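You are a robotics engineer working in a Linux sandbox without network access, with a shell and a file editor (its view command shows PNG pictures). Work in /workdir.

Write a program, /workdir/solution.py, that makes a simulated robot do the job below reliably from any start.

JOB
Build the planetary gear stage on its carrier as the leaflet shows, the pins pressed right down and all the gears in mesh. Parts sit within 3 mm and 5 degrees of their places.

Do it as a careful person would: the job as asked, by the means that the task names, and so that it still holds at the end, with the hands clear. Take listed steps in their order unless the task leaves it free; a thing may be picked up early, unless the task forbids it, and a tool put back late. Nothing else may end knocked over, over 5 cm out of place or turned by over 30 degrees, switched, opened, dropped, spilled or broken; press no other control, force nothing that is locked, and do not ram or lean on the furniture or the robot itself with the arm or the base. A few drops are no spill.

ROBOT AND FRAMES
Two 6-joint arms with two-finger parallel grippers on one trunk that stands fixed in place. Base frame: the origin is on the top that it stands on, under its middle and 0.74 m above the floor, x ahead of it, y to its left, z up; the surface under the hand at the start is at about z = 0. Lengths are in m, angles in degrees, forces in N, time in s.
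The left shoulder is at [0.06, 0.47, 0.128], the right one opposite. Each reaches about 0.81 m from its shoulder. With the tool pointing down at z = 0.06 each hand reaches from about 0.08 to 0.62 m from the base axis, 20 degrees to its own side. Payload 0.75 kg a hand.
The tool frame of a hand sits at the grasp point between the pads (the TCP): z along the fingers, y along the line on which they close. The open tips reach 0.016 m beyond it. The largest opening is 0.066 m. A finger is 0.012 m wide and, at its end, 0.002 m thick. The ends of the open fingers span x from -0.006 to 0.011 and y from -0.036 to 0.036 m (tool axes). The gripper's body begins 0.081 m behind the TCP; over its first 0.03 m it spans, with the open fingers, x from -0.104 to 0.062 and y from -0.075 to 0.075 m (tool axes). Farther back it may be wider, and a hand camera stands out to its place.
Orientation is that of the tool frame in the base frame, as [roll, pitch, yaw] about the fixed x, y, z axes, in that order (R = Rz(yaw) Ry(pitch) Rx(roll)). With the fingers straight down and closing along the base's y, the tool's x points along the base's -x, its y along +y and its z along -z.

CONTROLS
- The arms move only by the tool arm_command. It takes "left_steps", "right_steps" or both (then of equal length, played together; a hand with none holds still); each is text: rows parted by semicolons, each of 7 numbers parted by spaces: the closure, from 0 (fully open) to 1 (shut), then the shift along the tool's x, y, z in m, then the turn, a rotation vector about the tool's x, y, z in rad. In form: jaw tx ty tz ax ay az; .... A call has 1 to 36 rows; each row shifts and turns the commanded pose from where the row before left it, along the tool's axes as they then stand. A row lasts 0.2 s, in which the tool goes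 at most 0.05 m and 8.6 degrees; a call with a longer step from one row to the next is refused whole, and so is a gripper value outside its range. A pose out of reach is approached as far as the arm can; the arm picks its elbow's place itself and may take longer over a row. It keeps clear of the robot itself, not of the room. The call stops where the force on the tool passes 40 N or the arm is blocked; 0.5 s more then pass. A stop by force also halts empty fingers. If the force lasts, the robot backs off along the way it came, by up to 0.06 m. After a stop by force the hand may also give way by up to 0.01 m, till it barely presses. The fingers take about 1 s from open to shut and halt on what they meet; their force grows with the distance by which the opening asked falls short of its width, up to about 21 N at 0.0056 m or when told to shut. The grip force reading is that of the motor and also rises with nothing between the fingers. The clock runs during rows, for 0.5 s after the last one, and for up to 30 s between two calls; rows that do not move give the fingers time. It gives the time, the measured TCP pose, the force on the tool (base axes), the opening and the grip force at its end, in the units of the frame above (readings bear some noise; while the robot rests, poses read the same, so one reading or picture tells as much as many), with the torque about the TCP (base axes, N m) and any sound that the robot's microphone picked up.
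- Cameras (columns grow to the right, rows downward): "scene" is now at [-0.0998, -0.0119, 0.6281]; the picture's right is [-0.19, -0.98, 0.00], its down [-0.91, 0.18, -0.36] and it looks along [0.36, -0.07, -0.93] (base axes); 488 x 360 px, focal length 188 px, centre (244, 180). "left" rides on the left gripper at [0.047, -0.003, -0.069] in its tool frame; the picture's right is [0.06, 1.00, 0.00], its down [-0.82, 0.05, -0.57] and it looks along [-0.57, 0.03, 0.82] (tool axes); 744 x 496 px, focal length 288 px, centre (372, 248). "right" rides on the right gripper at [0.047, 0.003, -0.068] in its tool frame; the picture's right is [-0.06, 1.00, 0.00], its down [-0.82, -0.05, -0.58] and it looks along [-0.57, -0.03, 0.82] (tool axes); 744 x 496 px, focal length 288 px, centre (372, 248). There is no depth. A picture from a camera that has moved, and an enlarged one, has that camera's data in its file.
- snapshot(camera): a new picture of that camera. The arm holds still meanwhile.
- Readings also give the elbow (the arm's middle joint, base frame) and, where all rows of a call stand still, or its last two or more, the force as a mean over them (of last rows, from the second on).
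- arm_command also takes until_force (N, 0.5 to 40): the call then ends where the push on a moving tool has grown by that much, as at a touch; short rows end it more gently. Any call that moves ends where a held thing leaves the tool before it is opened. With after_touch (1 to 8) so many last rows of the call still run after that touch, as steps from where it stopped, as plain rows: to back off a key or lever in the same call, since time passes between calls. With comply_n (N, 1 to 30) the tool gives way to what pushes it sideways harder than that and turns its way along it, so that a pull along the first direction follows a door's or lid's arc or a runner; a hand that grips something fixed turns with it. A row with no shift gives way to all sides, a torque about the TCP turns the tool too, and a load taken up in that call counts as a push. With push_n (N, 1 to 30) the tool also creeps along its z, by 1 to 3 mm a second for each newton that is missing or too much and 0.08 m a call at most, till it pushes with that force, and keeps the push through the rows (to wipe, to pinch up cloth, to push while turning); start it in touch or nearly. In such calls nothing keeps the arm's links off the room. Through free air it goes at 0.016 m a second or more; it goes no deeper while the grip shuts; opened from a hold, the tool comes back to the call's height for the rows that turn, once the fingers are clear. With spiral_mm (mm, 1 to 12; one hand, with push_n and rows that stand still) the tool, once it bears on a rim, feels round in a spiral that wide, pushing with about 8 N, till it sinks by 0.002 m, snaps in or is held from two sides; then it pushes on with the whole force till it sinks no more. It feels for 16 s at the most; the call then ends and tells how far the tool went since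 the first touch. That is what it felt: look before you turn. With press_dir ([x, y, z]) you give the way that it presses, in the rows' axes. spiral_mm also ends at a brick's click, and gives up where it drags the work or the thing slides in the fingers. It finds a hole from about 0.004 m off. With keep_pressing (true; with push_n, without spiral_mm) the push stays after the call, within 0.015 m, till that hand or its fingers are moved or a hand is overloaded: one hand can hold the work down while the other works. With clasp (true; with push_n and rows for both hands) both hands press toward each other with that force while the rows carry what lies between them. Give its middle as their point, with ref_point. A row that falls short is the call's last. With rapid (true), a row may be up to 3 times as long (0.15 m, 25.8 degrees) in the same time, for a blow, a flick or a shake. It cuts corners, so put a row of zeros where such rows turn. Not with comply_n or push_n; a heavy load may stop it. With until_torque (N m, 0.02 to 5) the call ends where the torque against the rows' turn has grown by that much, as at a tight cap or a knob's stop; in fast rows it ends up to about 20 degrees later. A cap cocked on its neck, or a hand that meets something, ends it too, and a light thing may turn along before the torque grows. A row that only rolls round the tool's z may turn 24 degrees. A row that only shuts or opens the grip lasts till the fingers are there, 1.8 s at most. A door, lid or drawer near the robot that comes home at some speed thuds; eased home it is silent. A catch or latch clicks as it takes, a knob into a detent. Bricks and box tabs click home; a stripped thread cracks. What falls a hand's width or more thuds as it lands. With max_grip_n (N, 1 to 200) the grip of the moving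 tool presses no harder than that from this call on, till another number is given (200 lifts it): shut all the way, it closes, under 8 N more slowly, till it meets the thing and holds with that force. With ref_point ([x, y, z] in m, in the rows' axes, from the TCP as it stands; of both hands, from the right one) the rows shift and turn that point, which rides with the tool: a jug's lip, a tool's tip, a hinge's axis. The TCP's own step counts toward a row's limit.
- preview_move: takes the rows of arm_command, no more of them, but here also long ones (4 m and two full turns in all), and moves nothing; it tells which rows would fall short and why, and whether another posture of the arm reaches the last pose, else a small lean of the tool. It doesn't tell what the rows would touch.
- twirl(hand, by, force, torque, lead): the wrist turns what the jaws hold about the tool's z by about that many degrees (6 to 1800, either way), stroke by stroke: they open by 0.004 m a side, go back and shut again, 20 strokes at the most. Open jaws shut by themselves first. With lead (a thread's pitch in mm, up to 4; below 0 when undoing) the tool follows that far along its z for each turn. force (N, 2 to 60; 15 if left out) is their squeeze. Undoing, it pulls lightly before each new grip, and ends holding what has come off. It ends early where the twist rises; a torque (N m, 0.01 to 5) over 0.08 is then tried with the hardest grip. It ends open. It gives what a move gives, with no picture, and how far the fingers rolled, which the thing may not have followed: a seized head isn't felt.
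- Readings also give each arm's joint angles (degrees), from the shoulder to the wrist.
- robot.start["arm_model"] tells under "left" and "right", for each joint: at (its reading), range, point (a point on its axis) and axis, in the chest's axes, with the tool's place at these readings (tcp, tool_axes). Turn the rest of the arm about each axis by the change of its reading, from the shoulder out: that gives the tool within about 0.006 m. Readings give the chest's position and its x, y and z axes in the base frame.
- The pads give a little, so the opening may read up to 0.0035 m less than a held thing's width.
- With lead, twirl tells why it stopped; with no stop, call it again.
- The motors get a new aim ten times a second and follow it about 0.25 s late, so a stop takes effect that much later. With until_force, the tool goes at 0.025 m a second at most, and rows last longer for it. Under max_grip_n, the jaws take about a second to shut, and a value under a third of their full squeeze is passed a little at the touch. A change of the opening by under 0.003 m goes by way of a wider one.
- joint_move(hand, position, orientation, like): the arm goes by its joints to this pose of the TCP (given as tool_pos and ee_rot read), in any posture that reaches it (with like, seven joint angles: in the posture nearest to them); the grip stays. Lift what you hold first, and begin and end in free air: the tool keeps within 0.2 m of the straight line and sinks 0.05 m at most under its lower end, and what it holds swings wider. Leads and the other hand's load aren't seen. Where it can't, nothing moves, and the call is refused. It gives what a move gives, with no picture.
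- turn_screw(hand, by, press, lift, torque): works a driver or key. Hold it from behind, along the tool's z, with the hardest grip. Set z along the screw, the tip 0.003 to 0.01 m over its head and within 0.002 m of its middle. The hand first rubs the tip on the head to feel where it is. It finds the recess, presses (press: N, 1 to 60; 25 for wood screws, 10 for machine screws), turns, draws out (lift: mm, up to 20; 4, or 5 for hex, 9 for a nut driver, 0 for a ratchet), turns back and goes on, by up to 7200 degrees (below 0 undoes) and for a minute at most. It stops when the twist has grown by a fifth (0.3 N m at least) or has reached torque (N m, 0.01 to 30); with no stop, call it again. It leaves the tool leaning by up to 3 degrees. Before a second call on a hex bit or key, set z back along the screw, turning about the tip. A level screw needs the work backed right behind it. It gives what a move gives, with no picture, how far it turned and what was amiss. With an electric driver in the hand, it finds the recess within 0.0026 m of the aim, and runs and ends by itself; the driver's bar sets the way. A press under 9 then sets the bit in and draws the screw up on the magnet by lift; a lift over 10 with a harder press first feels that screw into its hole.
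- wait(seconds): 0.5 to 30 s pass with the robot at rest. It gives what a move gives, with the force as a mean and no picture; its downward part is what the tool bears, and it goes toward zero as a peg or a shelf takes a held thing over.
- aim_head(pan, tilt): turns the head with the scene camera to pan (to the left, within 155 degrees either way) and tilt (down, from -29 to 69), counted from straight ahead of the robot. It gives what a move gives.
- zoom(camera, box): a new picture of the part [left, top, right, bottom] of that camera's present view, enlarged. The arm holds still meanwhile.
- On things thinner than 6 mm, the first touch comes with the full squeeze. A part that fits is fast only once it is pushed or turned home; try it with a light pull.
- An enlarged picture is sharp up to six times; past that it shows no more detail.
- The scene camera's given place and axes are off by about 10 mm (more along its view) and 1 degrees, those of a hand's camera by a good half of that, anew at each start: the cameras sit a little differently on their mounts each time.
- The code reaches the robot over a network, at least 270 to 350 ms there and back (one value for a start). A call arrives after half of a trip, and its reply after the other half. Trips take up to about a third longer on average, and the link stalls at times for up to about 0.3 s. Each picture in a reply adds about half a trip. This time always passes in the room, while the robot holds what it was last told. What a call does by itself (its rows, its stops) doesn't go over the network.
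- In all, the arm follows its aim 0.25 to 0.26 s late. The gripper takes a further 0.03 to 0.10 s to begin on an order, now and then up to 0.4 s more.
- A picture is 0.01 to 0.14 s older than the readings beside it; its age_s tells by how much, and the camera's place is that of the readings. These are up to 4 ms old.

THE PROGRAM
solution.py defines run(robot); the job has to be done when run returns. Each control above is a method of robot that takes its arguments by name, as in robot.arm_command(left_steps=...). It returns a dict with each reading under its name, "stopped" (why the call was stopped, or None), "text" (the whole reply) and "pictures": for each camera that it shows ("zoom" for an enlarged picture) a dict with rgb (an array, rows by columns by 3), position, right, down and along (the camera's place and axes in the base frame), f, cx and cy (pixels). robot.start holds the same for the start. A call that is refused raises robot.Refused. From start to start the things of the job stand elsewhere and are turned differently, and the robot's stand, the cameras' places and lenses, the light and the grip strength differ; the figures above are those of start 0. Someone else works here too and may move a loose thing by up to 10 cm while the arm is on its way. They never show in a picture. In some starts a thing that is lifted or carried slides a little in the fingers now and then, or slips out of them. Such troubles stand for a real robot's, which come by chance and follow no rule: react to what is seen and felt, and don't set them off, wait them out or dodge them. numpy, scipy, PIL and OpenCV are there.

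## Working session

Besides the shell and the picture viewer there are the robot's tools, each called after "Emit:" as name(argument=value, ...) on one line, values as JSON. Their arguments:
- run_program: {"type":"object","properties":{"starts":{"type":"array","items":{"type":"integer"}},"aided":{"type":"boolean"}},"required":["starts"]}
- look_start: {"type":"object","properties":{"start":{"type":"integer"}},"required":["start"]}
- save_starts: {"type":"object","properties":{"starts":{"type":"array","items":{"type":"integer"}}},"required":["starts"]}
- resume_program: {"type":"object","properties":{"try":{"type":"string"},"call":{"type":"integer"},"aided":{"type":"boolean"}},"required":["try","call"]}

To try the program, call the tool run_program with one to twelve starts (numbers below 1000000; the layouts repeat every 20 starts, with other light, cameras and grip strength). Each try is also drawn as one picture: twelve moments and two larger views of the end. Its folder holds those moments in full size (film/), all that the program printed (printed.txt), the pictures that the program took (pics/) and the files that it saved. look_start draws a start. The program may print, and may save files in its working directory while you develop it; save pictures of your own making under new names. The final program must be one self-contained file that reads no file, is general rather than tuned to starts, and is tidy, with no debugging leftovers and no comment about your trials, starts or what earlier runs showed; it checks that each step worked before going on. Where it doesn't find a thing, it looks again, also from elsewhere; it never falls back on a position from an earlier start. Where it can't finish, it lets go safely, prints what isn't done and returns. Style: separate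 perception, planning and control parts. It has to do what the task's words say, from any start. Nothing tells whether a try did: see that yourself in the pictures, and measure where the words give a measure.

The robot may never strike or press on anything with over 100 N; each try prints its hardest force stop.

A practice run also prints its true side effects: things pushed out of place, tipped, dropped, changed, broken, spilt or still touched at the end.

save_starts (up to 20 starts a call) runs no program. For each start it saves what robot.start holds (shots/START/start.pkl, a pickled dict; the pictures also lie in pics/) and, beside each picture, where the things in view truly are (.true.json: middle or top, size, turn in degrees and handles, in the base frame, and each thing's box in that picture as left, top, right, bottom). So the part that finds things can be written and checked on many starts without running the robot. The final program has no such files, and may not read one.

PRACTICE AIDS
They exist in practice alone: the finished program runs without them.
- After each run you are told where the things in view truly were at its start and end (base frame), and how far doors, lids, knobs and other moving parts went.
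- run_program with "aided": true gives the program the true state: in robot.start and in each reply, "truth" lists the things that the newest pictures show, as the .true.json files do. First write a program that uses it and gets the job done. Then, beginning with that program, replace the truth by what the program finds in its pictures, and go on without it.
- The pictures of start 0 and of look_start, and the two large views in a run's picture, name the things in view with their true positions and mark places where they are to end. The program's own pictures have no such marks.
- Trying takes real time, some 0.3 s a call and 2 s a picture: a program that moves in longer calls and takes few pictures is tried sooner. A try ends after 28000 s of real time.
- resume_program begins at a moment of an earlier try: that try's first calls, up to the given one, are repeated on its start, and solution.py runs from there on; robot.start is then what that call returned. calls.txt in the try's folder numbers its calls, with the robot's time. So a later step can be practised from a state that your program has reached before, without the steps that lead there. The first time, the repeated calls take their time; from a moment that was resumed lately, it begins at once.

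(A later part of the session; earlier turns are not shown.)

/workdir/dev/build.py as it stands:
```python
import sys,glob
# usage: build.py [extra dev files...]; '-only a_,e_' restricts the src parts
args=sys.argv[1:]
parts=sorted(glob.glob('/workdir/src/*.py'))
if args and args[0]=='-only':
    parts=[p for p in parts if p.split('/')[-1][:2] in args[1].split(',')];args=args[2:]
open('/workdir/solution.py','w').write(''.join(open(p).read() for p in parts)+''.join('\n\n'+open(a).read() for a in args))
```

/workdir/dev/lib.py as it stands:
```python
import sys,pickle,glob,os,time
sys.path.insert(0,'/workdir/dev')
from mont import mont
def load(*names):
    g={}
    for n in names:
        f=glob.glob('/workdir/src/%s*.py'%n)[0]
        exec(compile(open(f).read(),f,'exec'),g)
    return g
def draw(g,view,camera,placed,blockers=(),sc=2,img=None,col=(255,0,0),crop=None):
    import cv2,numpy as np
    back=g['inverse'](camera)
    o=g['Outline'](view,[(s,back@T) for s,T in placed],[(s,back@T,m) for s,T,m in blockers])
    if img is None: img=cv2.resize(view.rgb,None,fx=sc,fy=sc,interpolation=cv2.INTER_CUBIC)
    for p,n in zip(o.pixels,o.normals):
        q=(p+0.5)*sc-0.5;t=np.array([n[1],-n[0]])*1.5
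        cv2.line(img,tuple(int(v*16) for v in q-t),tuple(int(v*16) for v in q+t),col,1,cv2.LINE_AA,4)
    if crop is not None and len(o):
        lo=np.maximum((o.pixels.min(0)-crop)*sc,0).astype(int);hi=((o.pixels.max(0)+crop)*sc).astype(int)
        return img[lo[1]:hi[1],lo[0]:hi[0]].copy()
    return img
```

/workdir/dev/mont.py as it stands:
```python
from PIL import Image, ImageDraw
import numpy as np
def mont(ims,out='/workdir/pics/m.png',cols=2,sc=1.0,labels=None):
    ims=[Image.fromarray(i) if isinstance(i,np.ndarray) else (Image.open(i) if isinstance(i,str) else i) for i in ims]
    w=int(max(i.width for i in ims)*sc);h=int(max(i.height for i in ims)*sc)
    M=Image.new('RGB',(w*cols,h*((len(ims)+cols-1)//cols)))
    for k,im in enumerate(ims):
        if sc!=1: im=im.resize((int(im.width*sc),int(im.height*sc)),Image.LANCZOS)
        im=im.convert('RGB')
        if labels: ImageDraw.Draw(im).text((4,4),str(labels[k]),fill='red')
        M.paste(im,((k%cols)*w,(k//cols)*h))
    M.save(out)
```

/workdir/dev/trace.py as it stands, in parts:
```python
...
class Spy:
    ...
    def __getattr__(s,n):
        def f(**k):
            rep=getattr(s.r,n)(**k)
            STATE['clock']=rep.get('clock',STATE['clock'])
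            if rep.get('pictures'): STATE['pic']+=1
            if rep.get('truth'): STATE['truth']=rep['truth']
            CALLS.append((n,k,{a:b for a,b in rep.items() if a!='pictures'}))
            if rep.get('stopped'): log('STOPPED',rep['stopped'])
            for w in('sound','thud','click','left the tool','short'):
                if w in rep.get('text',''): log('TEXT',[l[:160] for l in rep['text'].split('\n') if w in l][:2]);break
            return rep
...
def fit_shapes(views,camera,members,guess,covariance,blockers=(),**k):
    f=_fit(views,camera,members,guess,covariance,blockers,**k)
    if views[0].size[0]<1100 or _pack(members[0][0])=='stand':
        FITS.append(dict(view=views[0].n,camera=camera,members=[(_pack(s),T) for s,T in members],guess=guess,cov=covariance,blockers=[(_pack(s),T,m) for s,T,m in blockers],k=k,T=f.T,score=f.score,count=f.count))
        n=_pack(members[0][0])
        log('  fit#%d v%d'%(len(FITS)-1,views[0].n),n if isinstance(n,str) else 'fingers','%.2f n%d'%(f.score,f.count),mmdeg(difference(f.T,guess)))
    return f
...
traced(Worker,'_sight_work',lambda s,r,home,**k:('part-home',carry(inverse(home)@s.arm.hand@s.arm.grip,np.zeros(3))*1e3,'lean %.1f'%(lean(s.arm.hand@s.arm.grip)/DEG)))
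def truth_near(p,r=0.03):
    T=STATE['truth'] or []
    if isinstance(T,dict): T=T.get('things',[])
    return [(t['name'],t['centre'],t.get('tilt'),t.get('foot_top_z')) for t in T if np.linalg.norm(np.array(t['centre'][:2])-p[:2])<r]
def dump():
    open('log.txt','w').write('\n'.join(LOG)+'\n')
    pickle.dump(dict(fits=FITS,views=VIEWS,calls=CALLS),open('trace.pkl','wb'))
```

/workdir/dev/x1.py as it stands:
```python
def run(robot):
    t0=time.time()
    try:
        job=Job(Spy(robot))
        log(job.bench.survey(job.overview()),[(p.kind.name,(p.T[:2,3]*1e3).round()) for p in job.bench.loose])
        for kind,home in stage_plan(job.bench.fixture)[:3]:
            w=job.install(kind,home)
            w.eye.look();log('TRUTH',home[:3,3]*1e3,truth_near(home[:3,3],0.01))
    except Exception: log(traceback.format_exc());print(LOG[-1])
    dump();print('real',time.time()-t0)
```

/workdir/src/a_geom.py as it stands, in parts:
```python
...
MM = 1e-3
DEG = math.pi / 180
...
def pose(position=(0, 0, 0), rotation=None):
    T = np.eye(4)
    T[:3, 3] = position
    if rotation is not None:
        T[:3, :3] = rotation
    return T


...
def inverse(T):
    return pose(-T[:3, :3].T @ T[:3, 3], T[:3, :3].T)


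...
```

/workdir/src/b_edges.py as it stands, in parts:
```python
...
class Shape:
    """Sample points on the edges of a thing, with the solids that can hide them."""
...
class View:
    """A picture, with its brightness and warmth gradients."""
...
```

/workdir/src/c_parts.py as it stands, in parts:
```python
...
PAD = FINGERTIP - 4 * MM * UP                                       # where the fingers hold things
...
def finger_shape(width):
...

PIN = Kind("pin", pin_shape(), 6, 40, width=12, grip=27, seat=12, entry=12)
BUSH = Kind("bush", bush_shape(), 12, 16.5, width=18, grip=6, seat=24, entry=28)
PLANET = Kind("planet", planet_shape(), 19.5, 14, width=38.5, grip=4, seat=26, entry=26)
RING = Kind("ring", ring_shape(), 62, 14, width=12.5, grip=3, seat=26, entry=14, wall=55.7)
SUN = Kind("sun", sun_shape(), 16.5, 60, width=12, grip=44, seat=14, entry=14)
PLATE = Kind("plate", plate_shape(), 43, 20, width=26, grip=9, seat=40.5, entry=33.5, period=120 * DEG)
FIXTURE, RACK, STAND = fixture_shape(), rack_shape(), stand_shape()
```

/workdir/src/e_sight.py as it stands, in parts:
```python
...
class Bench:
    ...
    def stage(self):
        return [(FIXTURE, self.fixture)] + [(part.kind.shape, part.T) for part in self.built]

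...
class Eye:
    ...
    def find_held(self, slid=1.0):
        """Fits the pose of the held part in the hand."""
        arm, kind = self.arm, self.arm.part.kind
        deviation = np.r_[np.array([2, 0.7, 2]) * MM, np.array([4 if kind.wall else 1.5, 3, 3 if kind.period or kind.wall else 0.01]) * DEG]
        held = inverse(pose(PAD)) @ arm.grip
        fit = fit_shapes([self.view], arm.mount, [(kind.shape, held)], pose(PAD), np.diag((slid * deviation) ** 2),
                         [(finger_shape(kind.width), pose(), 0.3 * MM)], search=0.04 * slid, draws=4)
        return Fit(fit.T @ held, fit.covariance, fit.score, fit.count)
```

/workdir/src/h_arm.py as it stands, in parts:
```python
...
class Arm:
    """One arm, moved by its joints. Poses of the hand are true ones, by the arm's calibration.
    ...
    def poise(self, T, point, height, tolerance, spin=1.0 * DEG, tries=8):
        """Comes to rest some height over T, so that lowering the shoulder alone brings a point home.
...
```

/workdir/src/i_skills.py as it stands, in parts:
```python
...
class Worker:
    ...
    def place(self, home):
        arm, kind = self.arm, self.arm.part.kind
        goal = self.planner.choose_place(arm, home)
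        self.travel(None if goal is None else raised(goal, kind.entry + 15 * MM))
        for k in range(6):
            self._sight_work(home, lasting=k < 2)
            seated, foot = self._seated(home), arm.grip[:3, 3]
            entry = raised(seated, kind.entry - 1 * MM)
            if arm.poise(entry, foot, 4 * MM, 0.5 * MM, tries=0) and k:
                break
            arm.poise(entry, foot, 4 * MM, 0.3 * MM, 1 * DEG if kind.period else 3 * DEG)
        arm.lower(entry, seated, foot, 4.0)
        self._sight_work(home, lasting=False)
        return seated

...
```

```bash
cd /workdir && cut -c1-200 runs/010_start1/log.txt
```

```text
   7.6 c10 p7   fit#0 v3 stand 0.88 n116 [-12.48  -1.48  14.62  -0.48   0.22   1.21]
   7.6 c10 p7 True [('pin', array([ 215., -250.])), ('pin', array([ 215., -292.])), ('pin', array([ 215., -334.])), ('sun', array([ 215., -388.])), ('ring', array([227., 100.])), ('plate', array([210.
   7.6 c10 p7   fit#1 v1 fingers 0.90 n132 [-5.78 -2.03  6.3  -0.17 -0.33 -0.27]
  24.5 c11 p7 travel -> ('right', array([ 1.16,  0.  ,  0.04,  0.46,  0.31, -0.47]), 'q', array([77.,  4., 92.,  0., 84.,  0.]))
  24.5 c12 p8   fit#2 v4 fixture 0.81 n391 [  8.72 -11.23   3.49  -1.88   0.46   2.54]
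  29.2 c13 p8 travel -> ('right', array([-1.4 ,  0.78, -0.7 , -0.02,  0.01,  0.08]), 'q', array([ 74.,   9.,  95.,   0.,  79., -37.]))
  29.2 c14 p9   fit#3 v5 fixture 0.78 n355 [ 1.    0.5  -0.26  0.33  0.79 -0.01]
  34.6 c15 p9 travel -> ('right', array([-0.46, -0.59, -1.21, -0.11,  0.18,  0.06]), 'q', array([80., 10., 94.,  0., 79., 44.]))
  34.6 c16 p10   fit#4 v6 fixture 0.79 n367 [-0.05  0.29  0.71 -0.05 -0.17  0.03]
  34.6 c16 p10 calibrate -> (array([ 1.7 ,  0.3 ,  0.32, -0.55, -2.99,  4.15, -0.02, -0.22]), array([-0.66, -0.31,  0.06, -0.17,  0.77,  0.04]), array([-0.13,  0.48,  0.17]))
  34.6 c16 p10 pick ('right', 'pin', array([ 214.71, -250.17,    4.  ]), 'tilt 0')
  37.5 c17 p10 set_fingers -> 32.0 -> 31.8
  40.7 c18 p10 travel -> ('right', array([ 1.35, -0.01, -0.44, -0.23, -0.15, -0.07]), 'q', array([ 53., -12., 126.,   0.,  68.,  -2.]))
  40.7 c19 p11   fit#5 v7 rack 0.74 n271 [ 5.59  3.11 -0.92 -0.55  0.3  -0.24]
  40.7 c19 p11   fit#6 v7 pin 0.56 n62 [ 0.09  0.18 -0.08  0.11  0.05  0.  ]
  43.6 c21 p12   fit#7 v8 rack 0.69 n214 [ 0.99  0.32 -0.68 -0.25  0.33 -0.1 ]
  43.6 c21 p12   fit#8 v8 pin 0.59 n62 [ 0.03 -0.06 -0.22 -0.02  0.02  0.  ]
  49.7 c25 p12 poise -> (True, array([ 0.12, -0.42,  0.  , -0.18,  0.15,  0.04]), 'h -0.7', {})
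  51.3 c26 p12 set_fingers -> 0.0 -> 10.5
  53.3 c27 p12 pick -> [ 0.06  0.   -0.68 -0.01  0.08 -0.05]
  57.7 c28 p12 travel -> ('right', array([-0.32, -0.18,  2.33,  0.46,  0.01, -0.08]), 'q', array([72., 20., 91.,  1., 72.,  2.]))
  57.7 c29 p13   fit#9 v9 pin 0.69 n80 [ 0.22  0.   -0.57 -0.29  0.02 -0.  ]
  57.7 c29 p13   fit#10 v9 fixture 0.64 n221 [-1.38  0.36  1.86 -0.22 -0.03 -0.1 ]
  57.7 c29 p13 _sight_work -> ('part-home', array([ 0.73, -0.7 , 27.97]), 'lean 0.7')
  57.7 c29 p13 poise -> (False, array([ 0.44,  4.41, -0.02,  1.47, -0.97,  0.01]), 'h 16.2', {'tries': 0})
  68.5 c37 p13 poise -> (False, array([ 2.11, -0.26, -0.01,  0.19, -0.15, -0.12]), 'h 4.6', {})
  68.5 c38 p14   fit#11 v10 pin 0.68 n79 [ 0.01 -0.03 -0.02  0.25 -0.03  0.  ]
  68.5 c38 p14   fit#12 v10 fixture 0.65 n197 [ 0.04 -0.29  0.01  0.01 -0.01  0.01]
  68.5 c38 p14 _sight_work -> ('part-home', array([-1.48,  1.23, 16.17]), 'lean 0.5')
  68.5 c38 p14 poise -> (False, array([ 1.84, -0.05, -0.01,  0.27,  0.06, -0.  ]), 'h 5.0', {'tries': 0})
  74.4 c42 p14 poise -> (True, array([ 0.08,  0.13, -0.01, -0.03,  0.09,  0.03]), 'h 3.3', {})
  74.4 c43 p15   fit#13 v11 pin 0.71 n80 [-0.01  0.02  0.05 -0.12  0.04 -0.  ]
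  74.4 c43 p15   fit#14 v11 fixture 0.66 n185 [-0.05  0.26 -0.22 -0.06  0.12  0.02]
  74.4 c43 p15 _sight_work -> ('part-home', array([ 0.17,  0.25, 14.36]), 'lean 0.7')
  74.4 c43 p15 poise -> (False, array([ 0.07,  0.53, -0.01, -0.2 ,  0.07,  0.  ]), 'h 3.2', {'tries': 0})
  76.7 c44 p15 poise -> (True, array([-0.18,  0.05, -0.01, -0.33,  0.07, -0.03]), 'h 3.3', {})
  76.7 c45 p16   fit#15 v12 pin 0.70 n80 [ 0.06  0.01 -0.12  0.01 -0.03  0.  ]
  76.7 c45 p16   fit#16 v12 fixture 0.66 n188 [-0.02  0.    0.06  0.03 -0.    0.02]
  76.7 c45 p16 _sight_work -> ('part-home', array([ 0.29,  0.35, 14.56]), 'lean 0.7')
  76.7 c45 p16 poise -> (True, array([-0.04,  0.47, -0.01, -0.2 ,  0.09,  0.  ]), 'h 3.4', {'tries': 0})
  80.5 c46 p16 lower -> (True, array([0.41, 0.76, 0.22, 0.28, 0.05, 0.12]), array([-0.2,  0.8, 15.5]))
  80.5 c47 p17   fit#17 v13 pin 0.58 n78 [-1.25 -0.06  0.69  0.09 -4.41 -0.  ]
  80.5 c47 p17   fit#18 v13 fixture 0.62 n171 [ 0.09 -0.14  0.03 -0.35  0.22 -0.03]
  80.5 c47 p17 _sight_work -> ('part-home', array([ 1.44,  3.83, -0.3 ]), 'lean 5.0')
  84.1 c49 p17 set_fingers -> 18.0 -> 17.5
  86.7 c51 p18 TRUTH [183.46 -49.48  12.  ] [('planet pin', [0.183, -0.05, 0.034], 0, [0.014, 0.054])]
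  86.7 c51 p18 pick ('right', 'pin', array([ 214.83, -292.17,    4.  ]), 'tilt 0')
  89.2 c52 p18 set_fingers -> 32.0 -> 31.5
  93.2 c53 p18 travel -> ('right', array([ 2.55,  2.63,  1.1 ,  0.39, -0.24,  0.06]), 'q', array([ 47., -17., 131.,   0.,  68.,  -1.]))
  93.2 c54 p19   fit#19 v15 rack 0.74 n264 [ 3.1   1.11  0.02 -0.12  0.24 -0.19]
  93.2 c54 p19   fit#20 v15 pin 0.60 n62 [ 0.12  0.09 -0.12  0.08 -0.01  0.  ]
  96.0 c56 p20   fit#21 v16 rack 0.70 n221 [ 0.36  0.3  -0.48 -0.18  0.23 -0.12]
  96.0 c56 p20   fit#22 v16 pin 0.57 n62 [ 0.05 -0.02 -0.16  0.03  0.02 -0.  ]
  99.3 c58 p20 poise -> (True, array([-0.14,  0.67,  0.  , -0.26, -0.42,  0.37]), 'h -0.6', {})
 100.9 c59 p20 set_fingers -> 0.0 -> 10.5
 103.0 c60 p20 pick -> [-0.79  0.   -0.67  0.48 -0.28 -0.37]
 108.7 c61 p20 travel -> ('right', array([ 1.48,  0.96,  4.4 ,  0.8 , -0.16, -0.34]), 'q', array([79., 23., 86.,  1., 74.,  2.]))
 108.7 c62 p21   fit#23 v17 pin 0.73 n79 [ 0.61 -0.27 -0.6  -0.39 -0.28  0.  ]
 108.7 c62 p21   fit#24 v17 fixture 0.64 n240 [-0.51 -0.22 -0.61 -0.05 -0.11  0.08]
 108.7 c62 p21 _sight_work -> ('part-home', array([ 1.95,  0.7 , 31.92]), 'lean 1.2')
 108.7 c62 p21 poise -> (False, array([-1.08,  3.75, -0.03,  1.47, -0.78,  0.01]), 'h 20.0', {'tries': 0})
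 112.1 c64 p21 poise -> (True, array([-0.25, -0.07, -0.01,  0.19, -0.18,  0.  ]), 'h 4.2', {})
 112.1 c65 p22   fit#25 v18 pin 0.71 n79 [ 0.06 -0.01 -0.09  0.06  0.16  0.  ]
 112.1 c65 p22   fit#26 v18 fixture 0.60 n227 [ 0.02  0.09 -0.   -0.09  0.02 -0.02]
 112.1 c65 p22 _sight_work -> ('part-home', array([ 0.17,  0.44, 15.5 ]), 'lean 0.2')
 112.1 c65 p22 poise -> (False, array([ 0.02,  0.6 , -0.01,  0.4 , -0.13, -0.  ]), 'h 4.3', {'tries': 0})
 123.2 c73 p22 poise -> (False, array([-0.34,  0.32, -0.  ,  0.13, -0.03,  0.27]), 'h 2.9', {})
 123.2 c74 p23   fit#27 v19 pin 0.72 n79 [ 0.02  0.02 -0.06 -0.15 -0.11 -0.  ]
 123.2 c74 p23   fit#28 v19 fixture 0.60 n218 [ 0.02 -0.28 -0.08 -0.07  0.04  0.02]
 123.2 c74 p23 _sight_work -> ('part-home', array([ 0.42,  0.18, 14.02]), 'lean 0.4')
 123.2 c74 p23 poise -> (False, array([-0.29,  0.52, -0.  , -0.06, -0.05, -0.  ]), 'h 2.9', {'tries': 0})
 134.2 c82 p23 poise -> (False, array([ 0.63, -0.26, -0.01, -0.56, -0.18,  0.12]), 'h 4.1', {})
 134.2 c83 p24   fit#29 v20 pin 0.72 n79 [ 0.07  0.02 -0.11 -0.05  0.03 -0.  ]
 134.2 c83 p24   fit#30 v20 fixture 0.59 n225 [ 0.09  0.18  0.17  0.11  0.06 -0.02]
 134.2 c83 p24 _sight_work -> ('part-home', array([-0.62,  0.53, 15.26]), 'lean 0.9')
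 134.2 c83 p24 poise -> (False, array([ 0.8 ,  0.45, -0.01, -0.35, -0.16,  0.  ]), 'h 4.1', {'tries': 0})
 141.7 c88 p24 poise -> (True, array([-0.13, -0.21, -0.01, -0.22, -0.02, -0.08]), 'h 5.5', {})
 141.7 c89 p25   fit#31 v21 pin 0.72 n79 [-0.06 -0.01  0.11  0.03  0.02  0.  ]
 141.7 c89 p25   fit#32 v21 fixture 0.60 n229 [-0.21  0.22 -0.05  0.04  0.04  0.01]
 141.7 c89 p25 _sight_work -> ('part-home', array([ 0.4 ,  1.13, 16.78]), 'lean 0.9')
 141.7 c89 p25 poise -> (True, array([-0.16,  0.19, -0.01, -0.13,  0.06,  0.  ]), 'h 5.6', {'tries': 0})
 145.6 c90 p25 lower -> (True, array([-0.35,  0.31,  1.52,  0.24, -0.11,  0.07]), array([ 0.7, -6.3, 13.2]))
 145.6 c91 p26   fit#33 v22 pin 0.59 n79 [-1.05 -0.16  0.49  0.78 -3.31  0.  ]
 145.6 c91 p26   fit#34 v22 fixture 0.55 n215 [ 0.05 -0.36 -0.15 -0.05 -0.24 -0.05]
 145.6 c91 p26 _sight_work -> ('part-home', array([1.02, 2.87, 0.88]), 'lean 3.5')
 149.0 c93 p26 set_fingers -> 18.0 -> 18.5
 151.7 c95 p27 TRUTH [134.01 -20.82  12.  ] [('planet pin', [0.133, -0.021, 0.034], 1, [0.014, 0.054])]
 151.7 c95 p27 pick ('right', 'pin', array([ 214.95, -334.17,    4.  ]), 'tilt 0')
 154.0 c96 p27 set_fingers -> 32.0 -> 32.5
 158.9 c97 p27 travel -> ('right', array([ 1.3 ,  0.48,  2.74, -0.14, -0.61,  0.28]), 'q', array([ 39., -23., 136.,  -0.,  70.,  -1.]))
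 158.9 c98 p28   fit#35 v24 rack 0.68 n271 [ 1.47  1.37  0.02  0.03  0.24 -0.13]
 158.9 c98 p28   fit#36 v24 pin 0.58 n62 [ 0.23 -0.03 -0.1  -0.06 -0.11  0.  ]
 161.7 c100 p29   fit#37 v25 rack 0.67 n230 [-0.27  0.01 -0.53 -0.18  0.08 -0.11]
 161.7 c100 p29   fit#38 v25 pin 0.57 n62 [-0.    0.04 -0.15  0.03  0.07  0.  ]
 165.1 c102 p29 poise -> (True, array([ 0.06,  0.24, -0.  , -0.04, -0.3 ,  0.31]), 'h 0.4', {})
 166.7 c103 p29 set_fingers -> 0.0 -> 10.5
 168.8 c104 p29 pick -> [-0.06  0.    0.41  0.21 -0.1  -0.31]
 173.2 c105 p29 travel -> ('right', array([-0.99, -0.  ,  1.36,  0.28,  0.18,  0.22]), 'q', array([ 78.,  13., 101.,   1.,  69.,   0.]))
 173.2 c106 p30   fit#39 v26 pin 0.75 n78 [-0.18 -0.14 -0.12  0.35 -0.34  0.  ]
 173.2 c106 p30   fit#40 v26 fixture 0.69 n212 [ 0.23  0.43  0.02 -0.24  0.03  0.05]
 173.2 c106 p30 _sight_work -> ('part-home', array([-0.99, -0.19, 28.46]), 'lean 0.8')
 173.2 c106 p30 poise -> (False, array([ 1.92,  4.48, -0.03,  1.76, -0.27, -0.  ]), 'h 16.6', {'tries': 0})
 184.2 c114 p30 poise -> (False, array([-0.02,  0.57, -0.01,  0.1 , -0.11,  0.14]), 'h 5.3', {})
 184.2 c115 p31   fit#41 v27 pin 0.74 n78 [ 0.11 -0.01 -0.23 -0.21  0.05 -0.  ]
 184.2 c115 p31   fit#42 v27 fixture 0.70 n192 [-0.05  0.18  0.11 -0.03  0.03  0.01]
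 184.2 c115 p31 _sight_work -> ('part-home', array([ 0.09,  0.12, 16.8 ]), 'lean 0.7')
 184.2 c115 p31 poise -> (False, array([ 0.25,  1.39, -0.01,  0.16, -0.3 ,  0.  ]), 'h 5.6', {'tries': 0})
 187.7 c117 p31 poise -> (True, array([ 0.04,  0.03, -0.01, -0.11, -0.27,  0.17]), 'h 5.6', {})
 187.7 c118 p32   fit#43 v28 pin 0.73 n78 [ 0.01  0.    0.01 -0.07 -0.04  0.  ]
 187.7 c118 p32   fit#44 v28 fixture 0.70 n194 [ 0.13 -0.17  0.13 -0.04  0.04 -0.  ]
 187.7 c118 p32 _sight_work -> ('part-home', array([ 0.  ,  1.11, 16.82]), 'lean 1.0')
 187.7 c118 p32 poise -> (False, array([ 0.33,  0.39, -0.01, -0.13, -0.32,  0.  ]), 'h 5.6', {'tries': 0})
 198.5 c126 p32 poise -> (False, array([ 0.45,  0.12, -0.01, -0.27, -0.39,  0.38]), 'h 5.3', {})
 198.5 c127 p33   fit#45 v29 pin 0.72 n78 [-0.03 -0.01  0.02  0.06 -0.01  0.  ]
 198.5 c127 p33   fit#46 v29 fixture 0.70 n192 [-0.12  0.11 -0.07  0.05  0.01  0.02]
 198.5 c127 p33 _sight_work -> ('part-home', array([-0.18,  0.69, 16.55]), 'lean 0.9')
 198.5 c127 p33 poise -> (False, array([ 0.49,  0.75, -0.01, -0.12, -0.32,  0.  ]), 'h 5.3', {'tries': 0})
 205.7 c132 p33 poise -> (True, array([-0.22, -0.21, -0.01, -0.34, -0.2 ,  0.08]), 'h 5.0', {})
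 205.7 c133 p34   fit#47 v30 pin 0.75 n78 [ 0.02  0.   -0.03 -0.14  0.   -0.  ]
 205.7 c133 p34   fit#48 v30 fixture 0.70 n187 [ 0.24 -0.05 -0.03  0.01  0.03 -0.  ]
 205.7 c133 p34 _sight_work -> ('part-home', array([ 0.22,  1.12, 16.37]), 'lean 1.1')
 205.7 c133 p34 poise -> (True, array([ 0.08,  0.27, -0.01, -0.33, -0.32,  0.  ]), 'h 5.1', {'tries': 0})
 209.6 c134 p34 lower -> (True, array([-0.11, -0.3 ,  1.09,  0.1 , -0.09, -0.19]), array([ 0.8,  1.2, 15.8]))
 209.6 c135 p35   fit#49 v31 pin 0.62 n81 [-1.21 -0.16  1.1   0.83 -3.25 -0.  ]
 209.6 c135 p35   fit#50 v31 fixture 0.61 n175 [-0.21  0.01  0.31 -0.11 -0.07 -0.01]
 209.6 c135 p35 _sight_work -> ('part-home', array([ 1.15,  2.11, -0.02]), 'lean 3.6')
 213.4 c137 p35 set_fingers -> 18.0 -> 17.5
 216.1 c139 p36 TRUTH [133.91 -77.98  12.  ] [('planet pin', [0.133, -0.079, 0.034], 1, [0.014, 0.054])]
```

```bash
cd /workdir && cat > dev/ov.py <<'E'
# usage: ov.py run fit,fit[+fit] [scale] [cols] [crop]
from lib import *
import numpy as np,cv2
g=load('a_','b_','c_');globals().update(g)
SH={k.name:k.shape for k in(PIN,BUSH,PLANET,RING,SUN,PLATE)};SH.update(fixture=FIXTURE,rack=RACK,stand=STAND)
def shp(s):
    if isinstance(s,str): return SH[s]
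    x=Shape();x.__dict__.update(s);return x
def trace(run):
    return pickle.load(open(glob.glob('/workdir/runs/%s*/trace.pkl'%run)[0],'rb'))
def view(t,n):
    p=dict(t['views'][n]);p['rgb']=cv2.imdecode(p['rgb'],1);return View(p)
def unpack(f): return [(shp(s),T) for s,T in f['members']],[(shp(s),T,m) for s,T,m in f['blockers']]
if __name__=='__main__':
    t=trace(sys.argv[1]);sc=float(sys.argv[3]) if len(sys.argv)>3 else 1;ims=[];crop=int(sys.argv[5]) if len(sys.argv)>5 else None
    for item in sys.argv[2].split(','):
        if item[0]=='v': ims.append(cv2.resize(view(t,int(item[1:])).rgb,None,fx=sc,fy=sc));continue
        img=None;ks=item.split('+')
        for j,(k,col) in enumerate(zip(ks,[(255,0,0),(0,255,0),(0,0,255),(255,255,0)])):
            f=t['fits'][int(k)];v=view(t,f['view']);m,b=unpack(f)
            img=draw(g,v,f['camera'],[(s,f['T']@T) for s,T in m],b,sc,img,col,crop if j==len(ks)-1 else None)
        ims.append(img)
    mont(ims,cols=int(sys.argv[4]) if len(sys.argv)>4 else 2,labels=sys.argv[2].split(','))
E
cd dev && python3 ov.py 010 5+6,7+8,15+16,17+18 1.0 2; python3 - <<'E'
import pickle
t=pickle.load(open('/workdir/runs/010_start1/trace.pkl','rb'))
for n,k,r in t['calls'][28:46]:
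    if n=='arm_command': print(r['clock'],k['right_steps'].count(';')+1,r['right_joint angles'],r['right_tool_pos'])
    else: print(n,k)
print(t['calls'][45][2]['text'])
E
```

```text
zoom {'camera': 'right', 'box': [136, 30, 601, 340]}
59.8 2 [72.2, 20.9, 0.0, 91.5, 0.1, 69.9, 2.5] [0.1921, -0.0586, 0.0729]
61.0 2 [72.2, 21.0, 0.0, 91.5, 0.1, 70.3, 2.6] [0.1913, -0.0599, 0.0728]
62.3 2 [72.2, 20.9, 0.0, 91.5, -0.3, 69.9, 2.6] [0.1927, -0.0593, 0.0728]
63.5 2 [72.3, 20.9, 0.0, 91.5, -0.1, 70.0, 2.6] [0.1919, -0.0589, 0.0727]
64.8 2 [72.3, 21.0, 0.0, 91.5, -0.1, 70.0, 2.5] [0.1919, -0.0589, 0.0727]
66.0 2 [72.3, 20.9, 0.0, 91.5, -0.3, 70.4, 2.5] [0.1919, -0.0604, 0.0729]
67.3 2 [72.3, 20.9, 0.0, 91.5, -0.3, 70.2, 2.6] [0.1921, -0.0598, 0.0728]
68.5 2 [72.4, 20.9, 0.0, 91.5, 0.0, 70.2, 2.6] [0.19, -0.0591, 0.0726]
zoom {'camera': 'right', 'box': [136, 30, 601, 340]}
70.7 2 [72.4, 20.9, 0.0, 91.6, -0.3, 69.6, 2.5] [0.1918, -0.0581, 0.0725]
71.9 2 [72.3, 20.9, 0.0, 92.0, 0.1, 69.8, 2.0] [0.1903, -0.0604, 0.0711]
73.2 2 [72.2, 20.9, 0.0, 92.0, -0.2, 69.7, 2.3] [0.1923, -0.0604, 0.0711]
74.4 2 [72.1, 20.9, 0.0, 92.0, 0.2, 69.7, 2.3] [0.1918, -0.0601, 0.0712]
zoom {'camera': 'right', 'box': [136, 30, 601, 340]}
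76.7 2 [72.1, 20.9, 0.0, 91.9, 0.2, 69.5, 2.3] [0.192, -0.06, 0.071]
zoom {'camera': 'right', 'box': [136, 30, 601, 340]}
80.5 10 [72.0, 22.3, 0.0, 92.6, 0.4, 67.9, 2.0] [0.1922, -0.0592, 0.0569]
clock: 80.5
left_tool_pos: [0.3594, 0.4692, 0.3329]
left_ee_rot: [-179.7, 0.2, 179.7]
left_force: [0.6, 0.7, 0.3]
left_wrist_torque: [0.0, -0.03, 0.0]
left_gripper_width: 0.0661
left_finger_force: 0.0
left_joint angles: [0.0, -8.3, 0.0, 79.0, 0.3, 109.2, -0.3]
left_elbow: [0.076, 0.4699, 0.433]
right_tool_pos: [0.1922, -0.0592, 0.0569]
right_ee_rot: [179.8, -2.8, -110.2]
right_force: [-0.2, 0.8, 15.5]
right_wrist_torque: [-0.25, 0.02, 0.06]
right_gripper_width: 0.0105
right_finger_force: 33.2
right_joint angles: [72.0, 22.3, 0.0, 92.6, 0.4, 67.9, 2.0]
right_elbow: [0.112, -0.309, 0.3829]
right joints allow a turn about the tool's z of: [170.0, -170.0]
chest position: [-0.0, -0.0002, 0.1278]
chest axes: [[1.0, 0.0, 0.0001], [0.0, 1.0, 0.0], [-0.0001, 0.0, 1.0]]
head pan, tilt: [-0.1, 68.8]
heard: snap
```

View /workdir/pics/m.png

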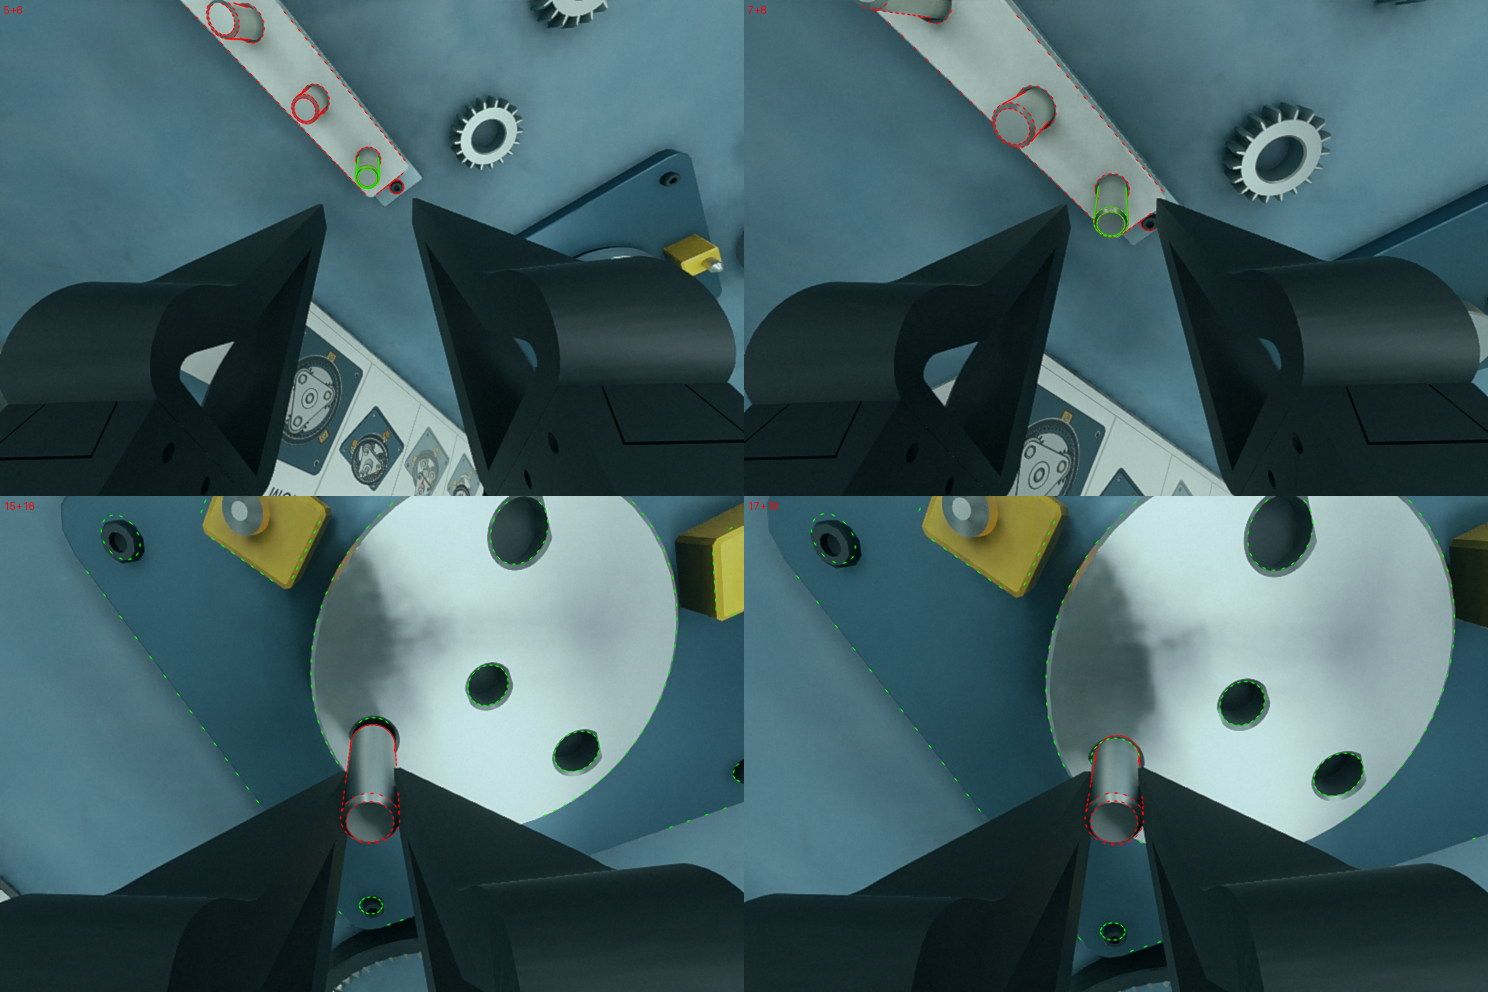

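```bash
cd /workdir && python3 - <<'E'
import pickle
t=pickle.load(open('/workdir/runs/010_start1/trace.pkl','rb'))
for i,(n,k,r) in enumerate(t['calls']):
    if 'heard' in r: print(i,r['heard'],r['right_force'])
print(t['calls'][45][2].keys())
E
python3 - <<'E'
s=open('/workdir/src/c_parts.py').read()
s=s.replace("grip=27, seat=12, entry=12","grip=27, seat=14, entry=10")
open('/workdir/src/c_parts.py','w').write(s)
s=open('/workdir/src/e_sight.py').read()
s=s.replace("""        fit = fit_shapes([self.view], arm.mount, [(kind.shape, held)], pose(PAD), np.diag((slid * deviation) ** 2),
                         [(finger_shape(kind.width), pose(), 0.3 * MM)], search=0.04 * slid, draws=4)
""","""        hiding = [(finger_shape(kind.width), pose(), 0.3 * MM)] + [(shape, inverse(arm.hand) @ T, -0.5 * MM) for shape, T in self.bench.stage()]
        fit = fit_shapes([self.view], arm.mount, [(kind.shape, held)], pose(PAD), np.diag((slid * deviation) ** 2),
                         hiding, search=0.04 * slid, draws=4)
""")
open('/workdir/src/e_sight.py','w').write(s)
s=open('/workdir/src/i_skills.py').read()
s=s.replace("arm.poise(entry, foot, 4 * MM, 0.5 * MM, tries=0) and k","arm.poise(entry, foot, 4 * MM, 0.8 * MM, 1.5 * DEG if kind.period else 3 * DEG, tries=0) and k").replace("4 * MM, 0.3 * MM, 1 * DEG","4 * MM, 0.5 * MM, 1 * DEG")
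open('/workdir/src/i_skills.py','w').write(s)
s=open('/workdir/dev/trace.py').read()
s=s.replace("            for w in('sound','thud','click','left the tool','short'):","            for w in('heard','left the tool','short'):")
s=s.replace("def truth_near",'''MOVES=[]
_follow=Arm.follow
def _fo(s,path,push=None):
    q0,l0=s.q.copy(),s.lead.copy();r=_follow(s,path,push)
    MOVES.append(dict(arm=s.name,q0=q0,lead0=l0,path=np.array(path),push=push,q1=s.q.copy(),lead1=s.lead.copy(),call=len(CALLS),load=s.part and s.part.kind.name,ok=r));return r
Arm.follow=_fo
def truth_near''').replace("calls=CALLS)","calls=CALLS,moves=MOVES)")
open('/workdir/dev/trace.py','w').write(s)
E
sed -i 's/\[:3\]:$/:/' dev/x1.py; python3 dev/build.py dev/trace.py dev/x1.py
```

```text
45 snap [-0.2, 0.8, 15.5]
89 snap [0.7, -6.3, 13.2]
133 snap [0.8, 1.2, 15.8]
dict_keys(['stopped', 'text', 'clock', 'left_tool_pos', 'left_ee_rot', 'left_force', 'left_wrist_torque', 'left_gripper_width', 'left_finger_force', 'left_joint angles', 'left_elbow', 'right_tool_pos', 'right_ee_rot', 'right_force', 'right_wrist_torque', 'right_gripper_width', 'right_finger_force', 'right_joint angles', 'right_elbow', "right joints allow a turn about the tool's z of", 'chest position', 'chest axes', 'head pan, tilt', 'heard', 'truth'])
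```

Emit:
run_program(starts=[1,2], aided=true)

```text
start 1: the program ran to its end; ended at 438 s after 231 calls; force stops 0; side effects: planet gear is still touched; picture: runs/011_start1/film.png
truly, at the start (base frame, m): flanged bronze bush middle [0.014, 0.125, 0.008], turned -90.0 degrees; planet gear middle [0.013, -0.097, 0.007], turned -74.0 degrees; flanged bronze bush middle [-0.035, 0.134, 0.008], turned -53.0 degrees; planet gear middle [0.155, -0.215, 0.007], turned -91.0 degrees; flanged bronze bush middle [0.02, 0.169, 0.008], turned -110.0 degrees; planet gear middle [0.09, -0.25, 0.007], turned -43.0 degrees; sun gear shaft middle [0.215, -0.389, 0.036], turned -90.0 degrees; carrier plate middle [0.219, 0.238, 0.01], turned -95.0 degrees; ring gear middle [0.227, 0.1, 0.007], turned -101.0 degrees; planet pin middle [0.215, -0.251, 0.024], turned -90.0 degrees; planet pin middle [0.215, -0.293, 0.024], turned -90.0 degrees; planet pin middle [0.215, -0.335, 0.024], turned -90.0 degrees; steel parts dish middle [0.495, 0.43, 0.021], turned -90.0 degrees; paint brush middle [0.515, -0.51, 0.008], turned -76.0 degrees
truly, at the end (base frame, m): flanged bronze bush middle [0.183, -0.05, 0.034], turned -31.0 degrees; planet gear middle [0.133, -0.022, 0.035], turned -66.0 degrees; flanged bronze bush middle [0.133, -0.078, 0.034], turned -45.0 degrees; planet gear middle [0.183, -0.051, 0.035], turned -92.0 degrees; flanged bronze bush middle [0.133, -0.022, 0.034], turned -95.0 degrees; planet gear middle [0.09, -0.25, 0.007], turned -43.0 degrees; sun gear shaft middle [0.215, -0.389, 0.036], turned -90.0 degrees; carrier plate middle [0.219, 0.238, 0.01], turned -95.0 degrees; ring gear middle [0.227, 0.1, 0.007],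 turned -101.0 degrees; planet pin middle [0.183, -0.05, 0.034], turned -75.0 degrees; planet pin middle [0.133, -0.022, 0.034], turned -60.0 degrees; planet pin middle [0.133, -0.078, 0.035], turned -53.0 degrees; gear stage leaflet middle [0.455, 0.001, 0.133], turned -96.0 degrees; steel parts dish middle [0.495, 0.43, 0.021], turned -90.0 degrees
 437.8 c231 p64 Traceback (most recent call last):
  File "solution.py", line 1462, in run
    w=job.install(kind,home)
  File "solution.py", line 1381, in install
    worker.place(home)
    ~~~~~~~~~~~~^^^^^^
  File "solution.py", line 1336, in place
    self._sight_work(home, lasting=False)
    ~~~~~~~~~~~~~~~~^^^^^^^^^^^^^^^^^^^^^
  File "solution.py", line 1427, in f
    try: r=old(self,*a,**k)
           ~~~^^^^^^^^^^^^^
  File "solution.py", line 1316, in _sight_work
    raise Trouble("the stage isn't seen")
<run_path>.Trouble: the stage isn't seen

real 612.8800325393677

start 2: the program ran to its end; ended at 525 s after 311 calls; force stops 0; side effects: planet gear is still touched; picture: runs/011_start2/film.png
truly, at the start (base frame, m): flanged bronze bush middle [0.023, 0.172, 0.008], turned -128.0 degrees; planet gear middle [0.006, -0.119, 0.007], turned -59.0 degrees; flanged bronze bush middle [-0.023, 0.192, 0.008], turned -84.0 degrees; planet gear middle [0.102, -0.194, 0.007], turned -117.0 degrees; flanged bronze bush middle [0.082, 0.266, 0.008], turned -89.0 degrees; planet gear middle [0.081, -0.312, 0.007], turned -53.0 degrees; sun gear shaft middle [0.215, -0.289, 0.036], turned -90.0 degrees; carrier plate middle [0.262, 0.368, 0.01], turned -98.0 degrees; ring gear middle [0.199, 0.219, 0.007], turned -119.0 degrees; steel parts dish middle [0.495, 0.53, 0.021], turned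 -90.0 degrees; gear stage leaflet middle [0.458, 0.144, 0.133], turned -84.0 degrees; paint brush middle [0.515, -0.41, 0.008], turned -76.0 degrees
truly, at the end (base frame, m): flanged bronze bush middle [0.183, 0.05, 0.034], turned -106.0 degrees; planet gear middle [0.183, 0.049, 0.035], turned -36.0 degrees; flanged bronze bush middle [0.133, 0.079, 0.034], turned -61.0 degrees; planet gear middle [0.102, -0.194, 0.007], turned -117.0 degrees; flanged bronze bush middle [0.134, 0.022, 0.034], turned -82.0 degrees; planet gear middle [0.081, -0.312, 0.007], turned -53.0 degrees; sun gear shaft middle [0.215, -0.289, 0.036], turned -90.0 degrees; carrier plate middle [0.262, 0.368, 0.01], turned -98.0 degrees; ring gear middle [0.199, 0.219, 0.007], turned -119.0 degrees; planet pin middle [0.183, 0.05, 0.034], turned -74.0 degrees; planet pin middle [0.133, 0.079, 0.034], turned -45.0 degrees; planet pin middle [0.133, 0.022, 0.034], turned -68.0 degrees; gear stage leaflet middle [0.458, 0.144, 0.133], turned -84.0 degrees; steel parts dish middle [0.495, 0.53, 0.021], turned -90.0 degrees
 524.0 c311 p77 Traceback (most recent call last):
  File "solution.py", line 1462, in run
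    w=job.install(kind,home)
  File "solution.py", line 1381, in install
    worker.place(home)
    ~~~~~~~~~~~~^^^^^^
  File "solution.py", line 1336, in place
    self._sight_work(home, lasting=False)
    ~~~~~~~~~~~~~~~~^^^^^^^^^^^^^^^^^^^^^
  File "solution.py", line 1427, in f
    try: r=old(self,*a,**k)
           ~~~^^^^^^^^^^^^^
  File "solution.py", line 1316, in _sight_work
    raise Trouble("the stage isn't seen")
<run_path>.Trouble: the stage isn't seen

real 746.91863489151
```

```bash
cd /workdir && grep -v "poise\|set_fingers" runs/011_start1/log.txt | cut -c1-170 | sed -n '/133.91 -77.98/,$p' | head -120; grep -h "lower\|TEXT\|TRUTH" runs/011_start2/log.txt | cut -c1-200;  grep -h "lower\|TEXT\|TRUTH" runs/011_start1/log.txt | head -9| cut -c1-200
```

```text
  96.3 c58 p18 TEXT ['heard: snap']
  96.3 c58 p18 lower -> (True, array([-0.01,  1.23, -1.75,  0.33, -0.14,  0.02]), array([ 1.3,  3.9, 14.1]))
 102.7 c63 p20 TRUTH [183.22  50.14  14.  ] [('planet pin', [0.183, 0.05, 0.034], 0, [0.014, 0.054])]
 162.3 c99 p27 TEXT ['heard: snap']
 162.3 c99 p27 lower -> (True, array([-0.2 ,  1.08, -0.56,  0.09,  0.21, -0.26]), array([-0.1,  1.5, 13.8]))
 168.7 c104 p29 TRUTH [133.66  78.61  14.  ] [('planet pin', [0.133, 0.079, 0.034], 1, [0.014, 0.054])]
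 222.8 c136 p36 TEXT ['heard: snap']
 222.8 c136 p36 lower -> (True, array([-0.03, -0.15, -0.16, -0.05,  0.22,  0.11]), array([-0.2,  0. ,  7.9]))
 229.0 c141 p38 TRUTH [133.78  21.46  14.  ] [('planet pin', [0.133, 0.021, 0.035], 0, [0.015, 0.055])]
 313.7 c185 p49 lower -> (True, array([-0.92, -0.98, -0.3 , -0.18, -0.24, -0.16]), array([ 0.9, -3.1, 13. ]))
 320.0 c190 p51 TRUTH [183.22  50.14  24.  ] [('flanged bronze bush', [0.183, 0.051, 0.034], 0, [0.026, 0.043]), ('planet pin', [0.183, 0.051, 0.034], 2, [0.014, 0.054])]
 389.8 c236 p59 lower -> (True, array([-0.72,  0.71, -0.19, -0.08,  0.14, -0.09]), array([-0.7,  2.3, 15.1]))
 396.1 c241 p61 TRUTH [133.66  78.61  24.  ] [('flanged bronze bush', [0.133, 0.079, 0.034], 0, [0.026, 0.043]), ('planet pin', [0.133, 0.079, 0.034], 1, [0.014, 0.054])]
 460.5 c282 p69 lower -> (True, array([-1.36, -0.58, -0.34, -0.65,  0.01,  0.3 ]), array([ 1.4, -8.8, 13.4]))
 467.3 c287 p71 TRUTH [133.78  21.46  24.  ] [('flanged bronze bush', [0.134, 0.022, 0.034], 0, [0.026, 0.043]), ('planet pin', [0.133, 0.022, 0.034], 2, [0.014, 0.055])]
 524.0 c310 p76 lower -> (True, array([ 0.36, -0.23,  0.05, -0.07, -0.09, -0.21]), array([-0.3,  3. , 15. ]))
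  68.1 c37 p14 TEXT ['heard: snap']
  68.1 c37 p14 lower -> (True, array([ 0.25,  0.21, -1.89,  0.17, -0.03, -0.03]), array([ 0.2,  2.9, 12.1]))
  74.3 c42 p16 TRUTH [183.48 -49.79  14.  ] [('planet pin', [0.183, -0.05, 0.034], 1, [0.014, 0.054])]
 109.8 c62 p20 TEXT ['heard: snap']
 109.8 c62 p20 lower -> (True, array([-0.02,  0.61, -0.59,  0.2 ,  0.17,  0.1 ]), array([ 0.1,  0.1, 15.5]))
 116.2 c67 p22 TRUTH [134.02 -21.15  14.  ] [('planet pin', [0.133, -0.021, 0.034], 0, [0.014, 0.054])]
 157.8 c93 p28 lower -> (True, array([-0.2 ,  0.59,  1.01,  0.28, -0.29, -0.14]), array([ 0.6,  1.1, 11.8]))
 164.4 c98 p30 TRUTH [133.94 -78.3   14.  ] [('planet pin', [0.133, -0.078, 0.035], 3, [0.015, 0.056])]
 231.3 c123 p37 lower -> (True, array([-0.45, -0.35,  0.63, -0.63,  0.15, -0.05]), array([ 0.9, -6.9, 17.4]))
```

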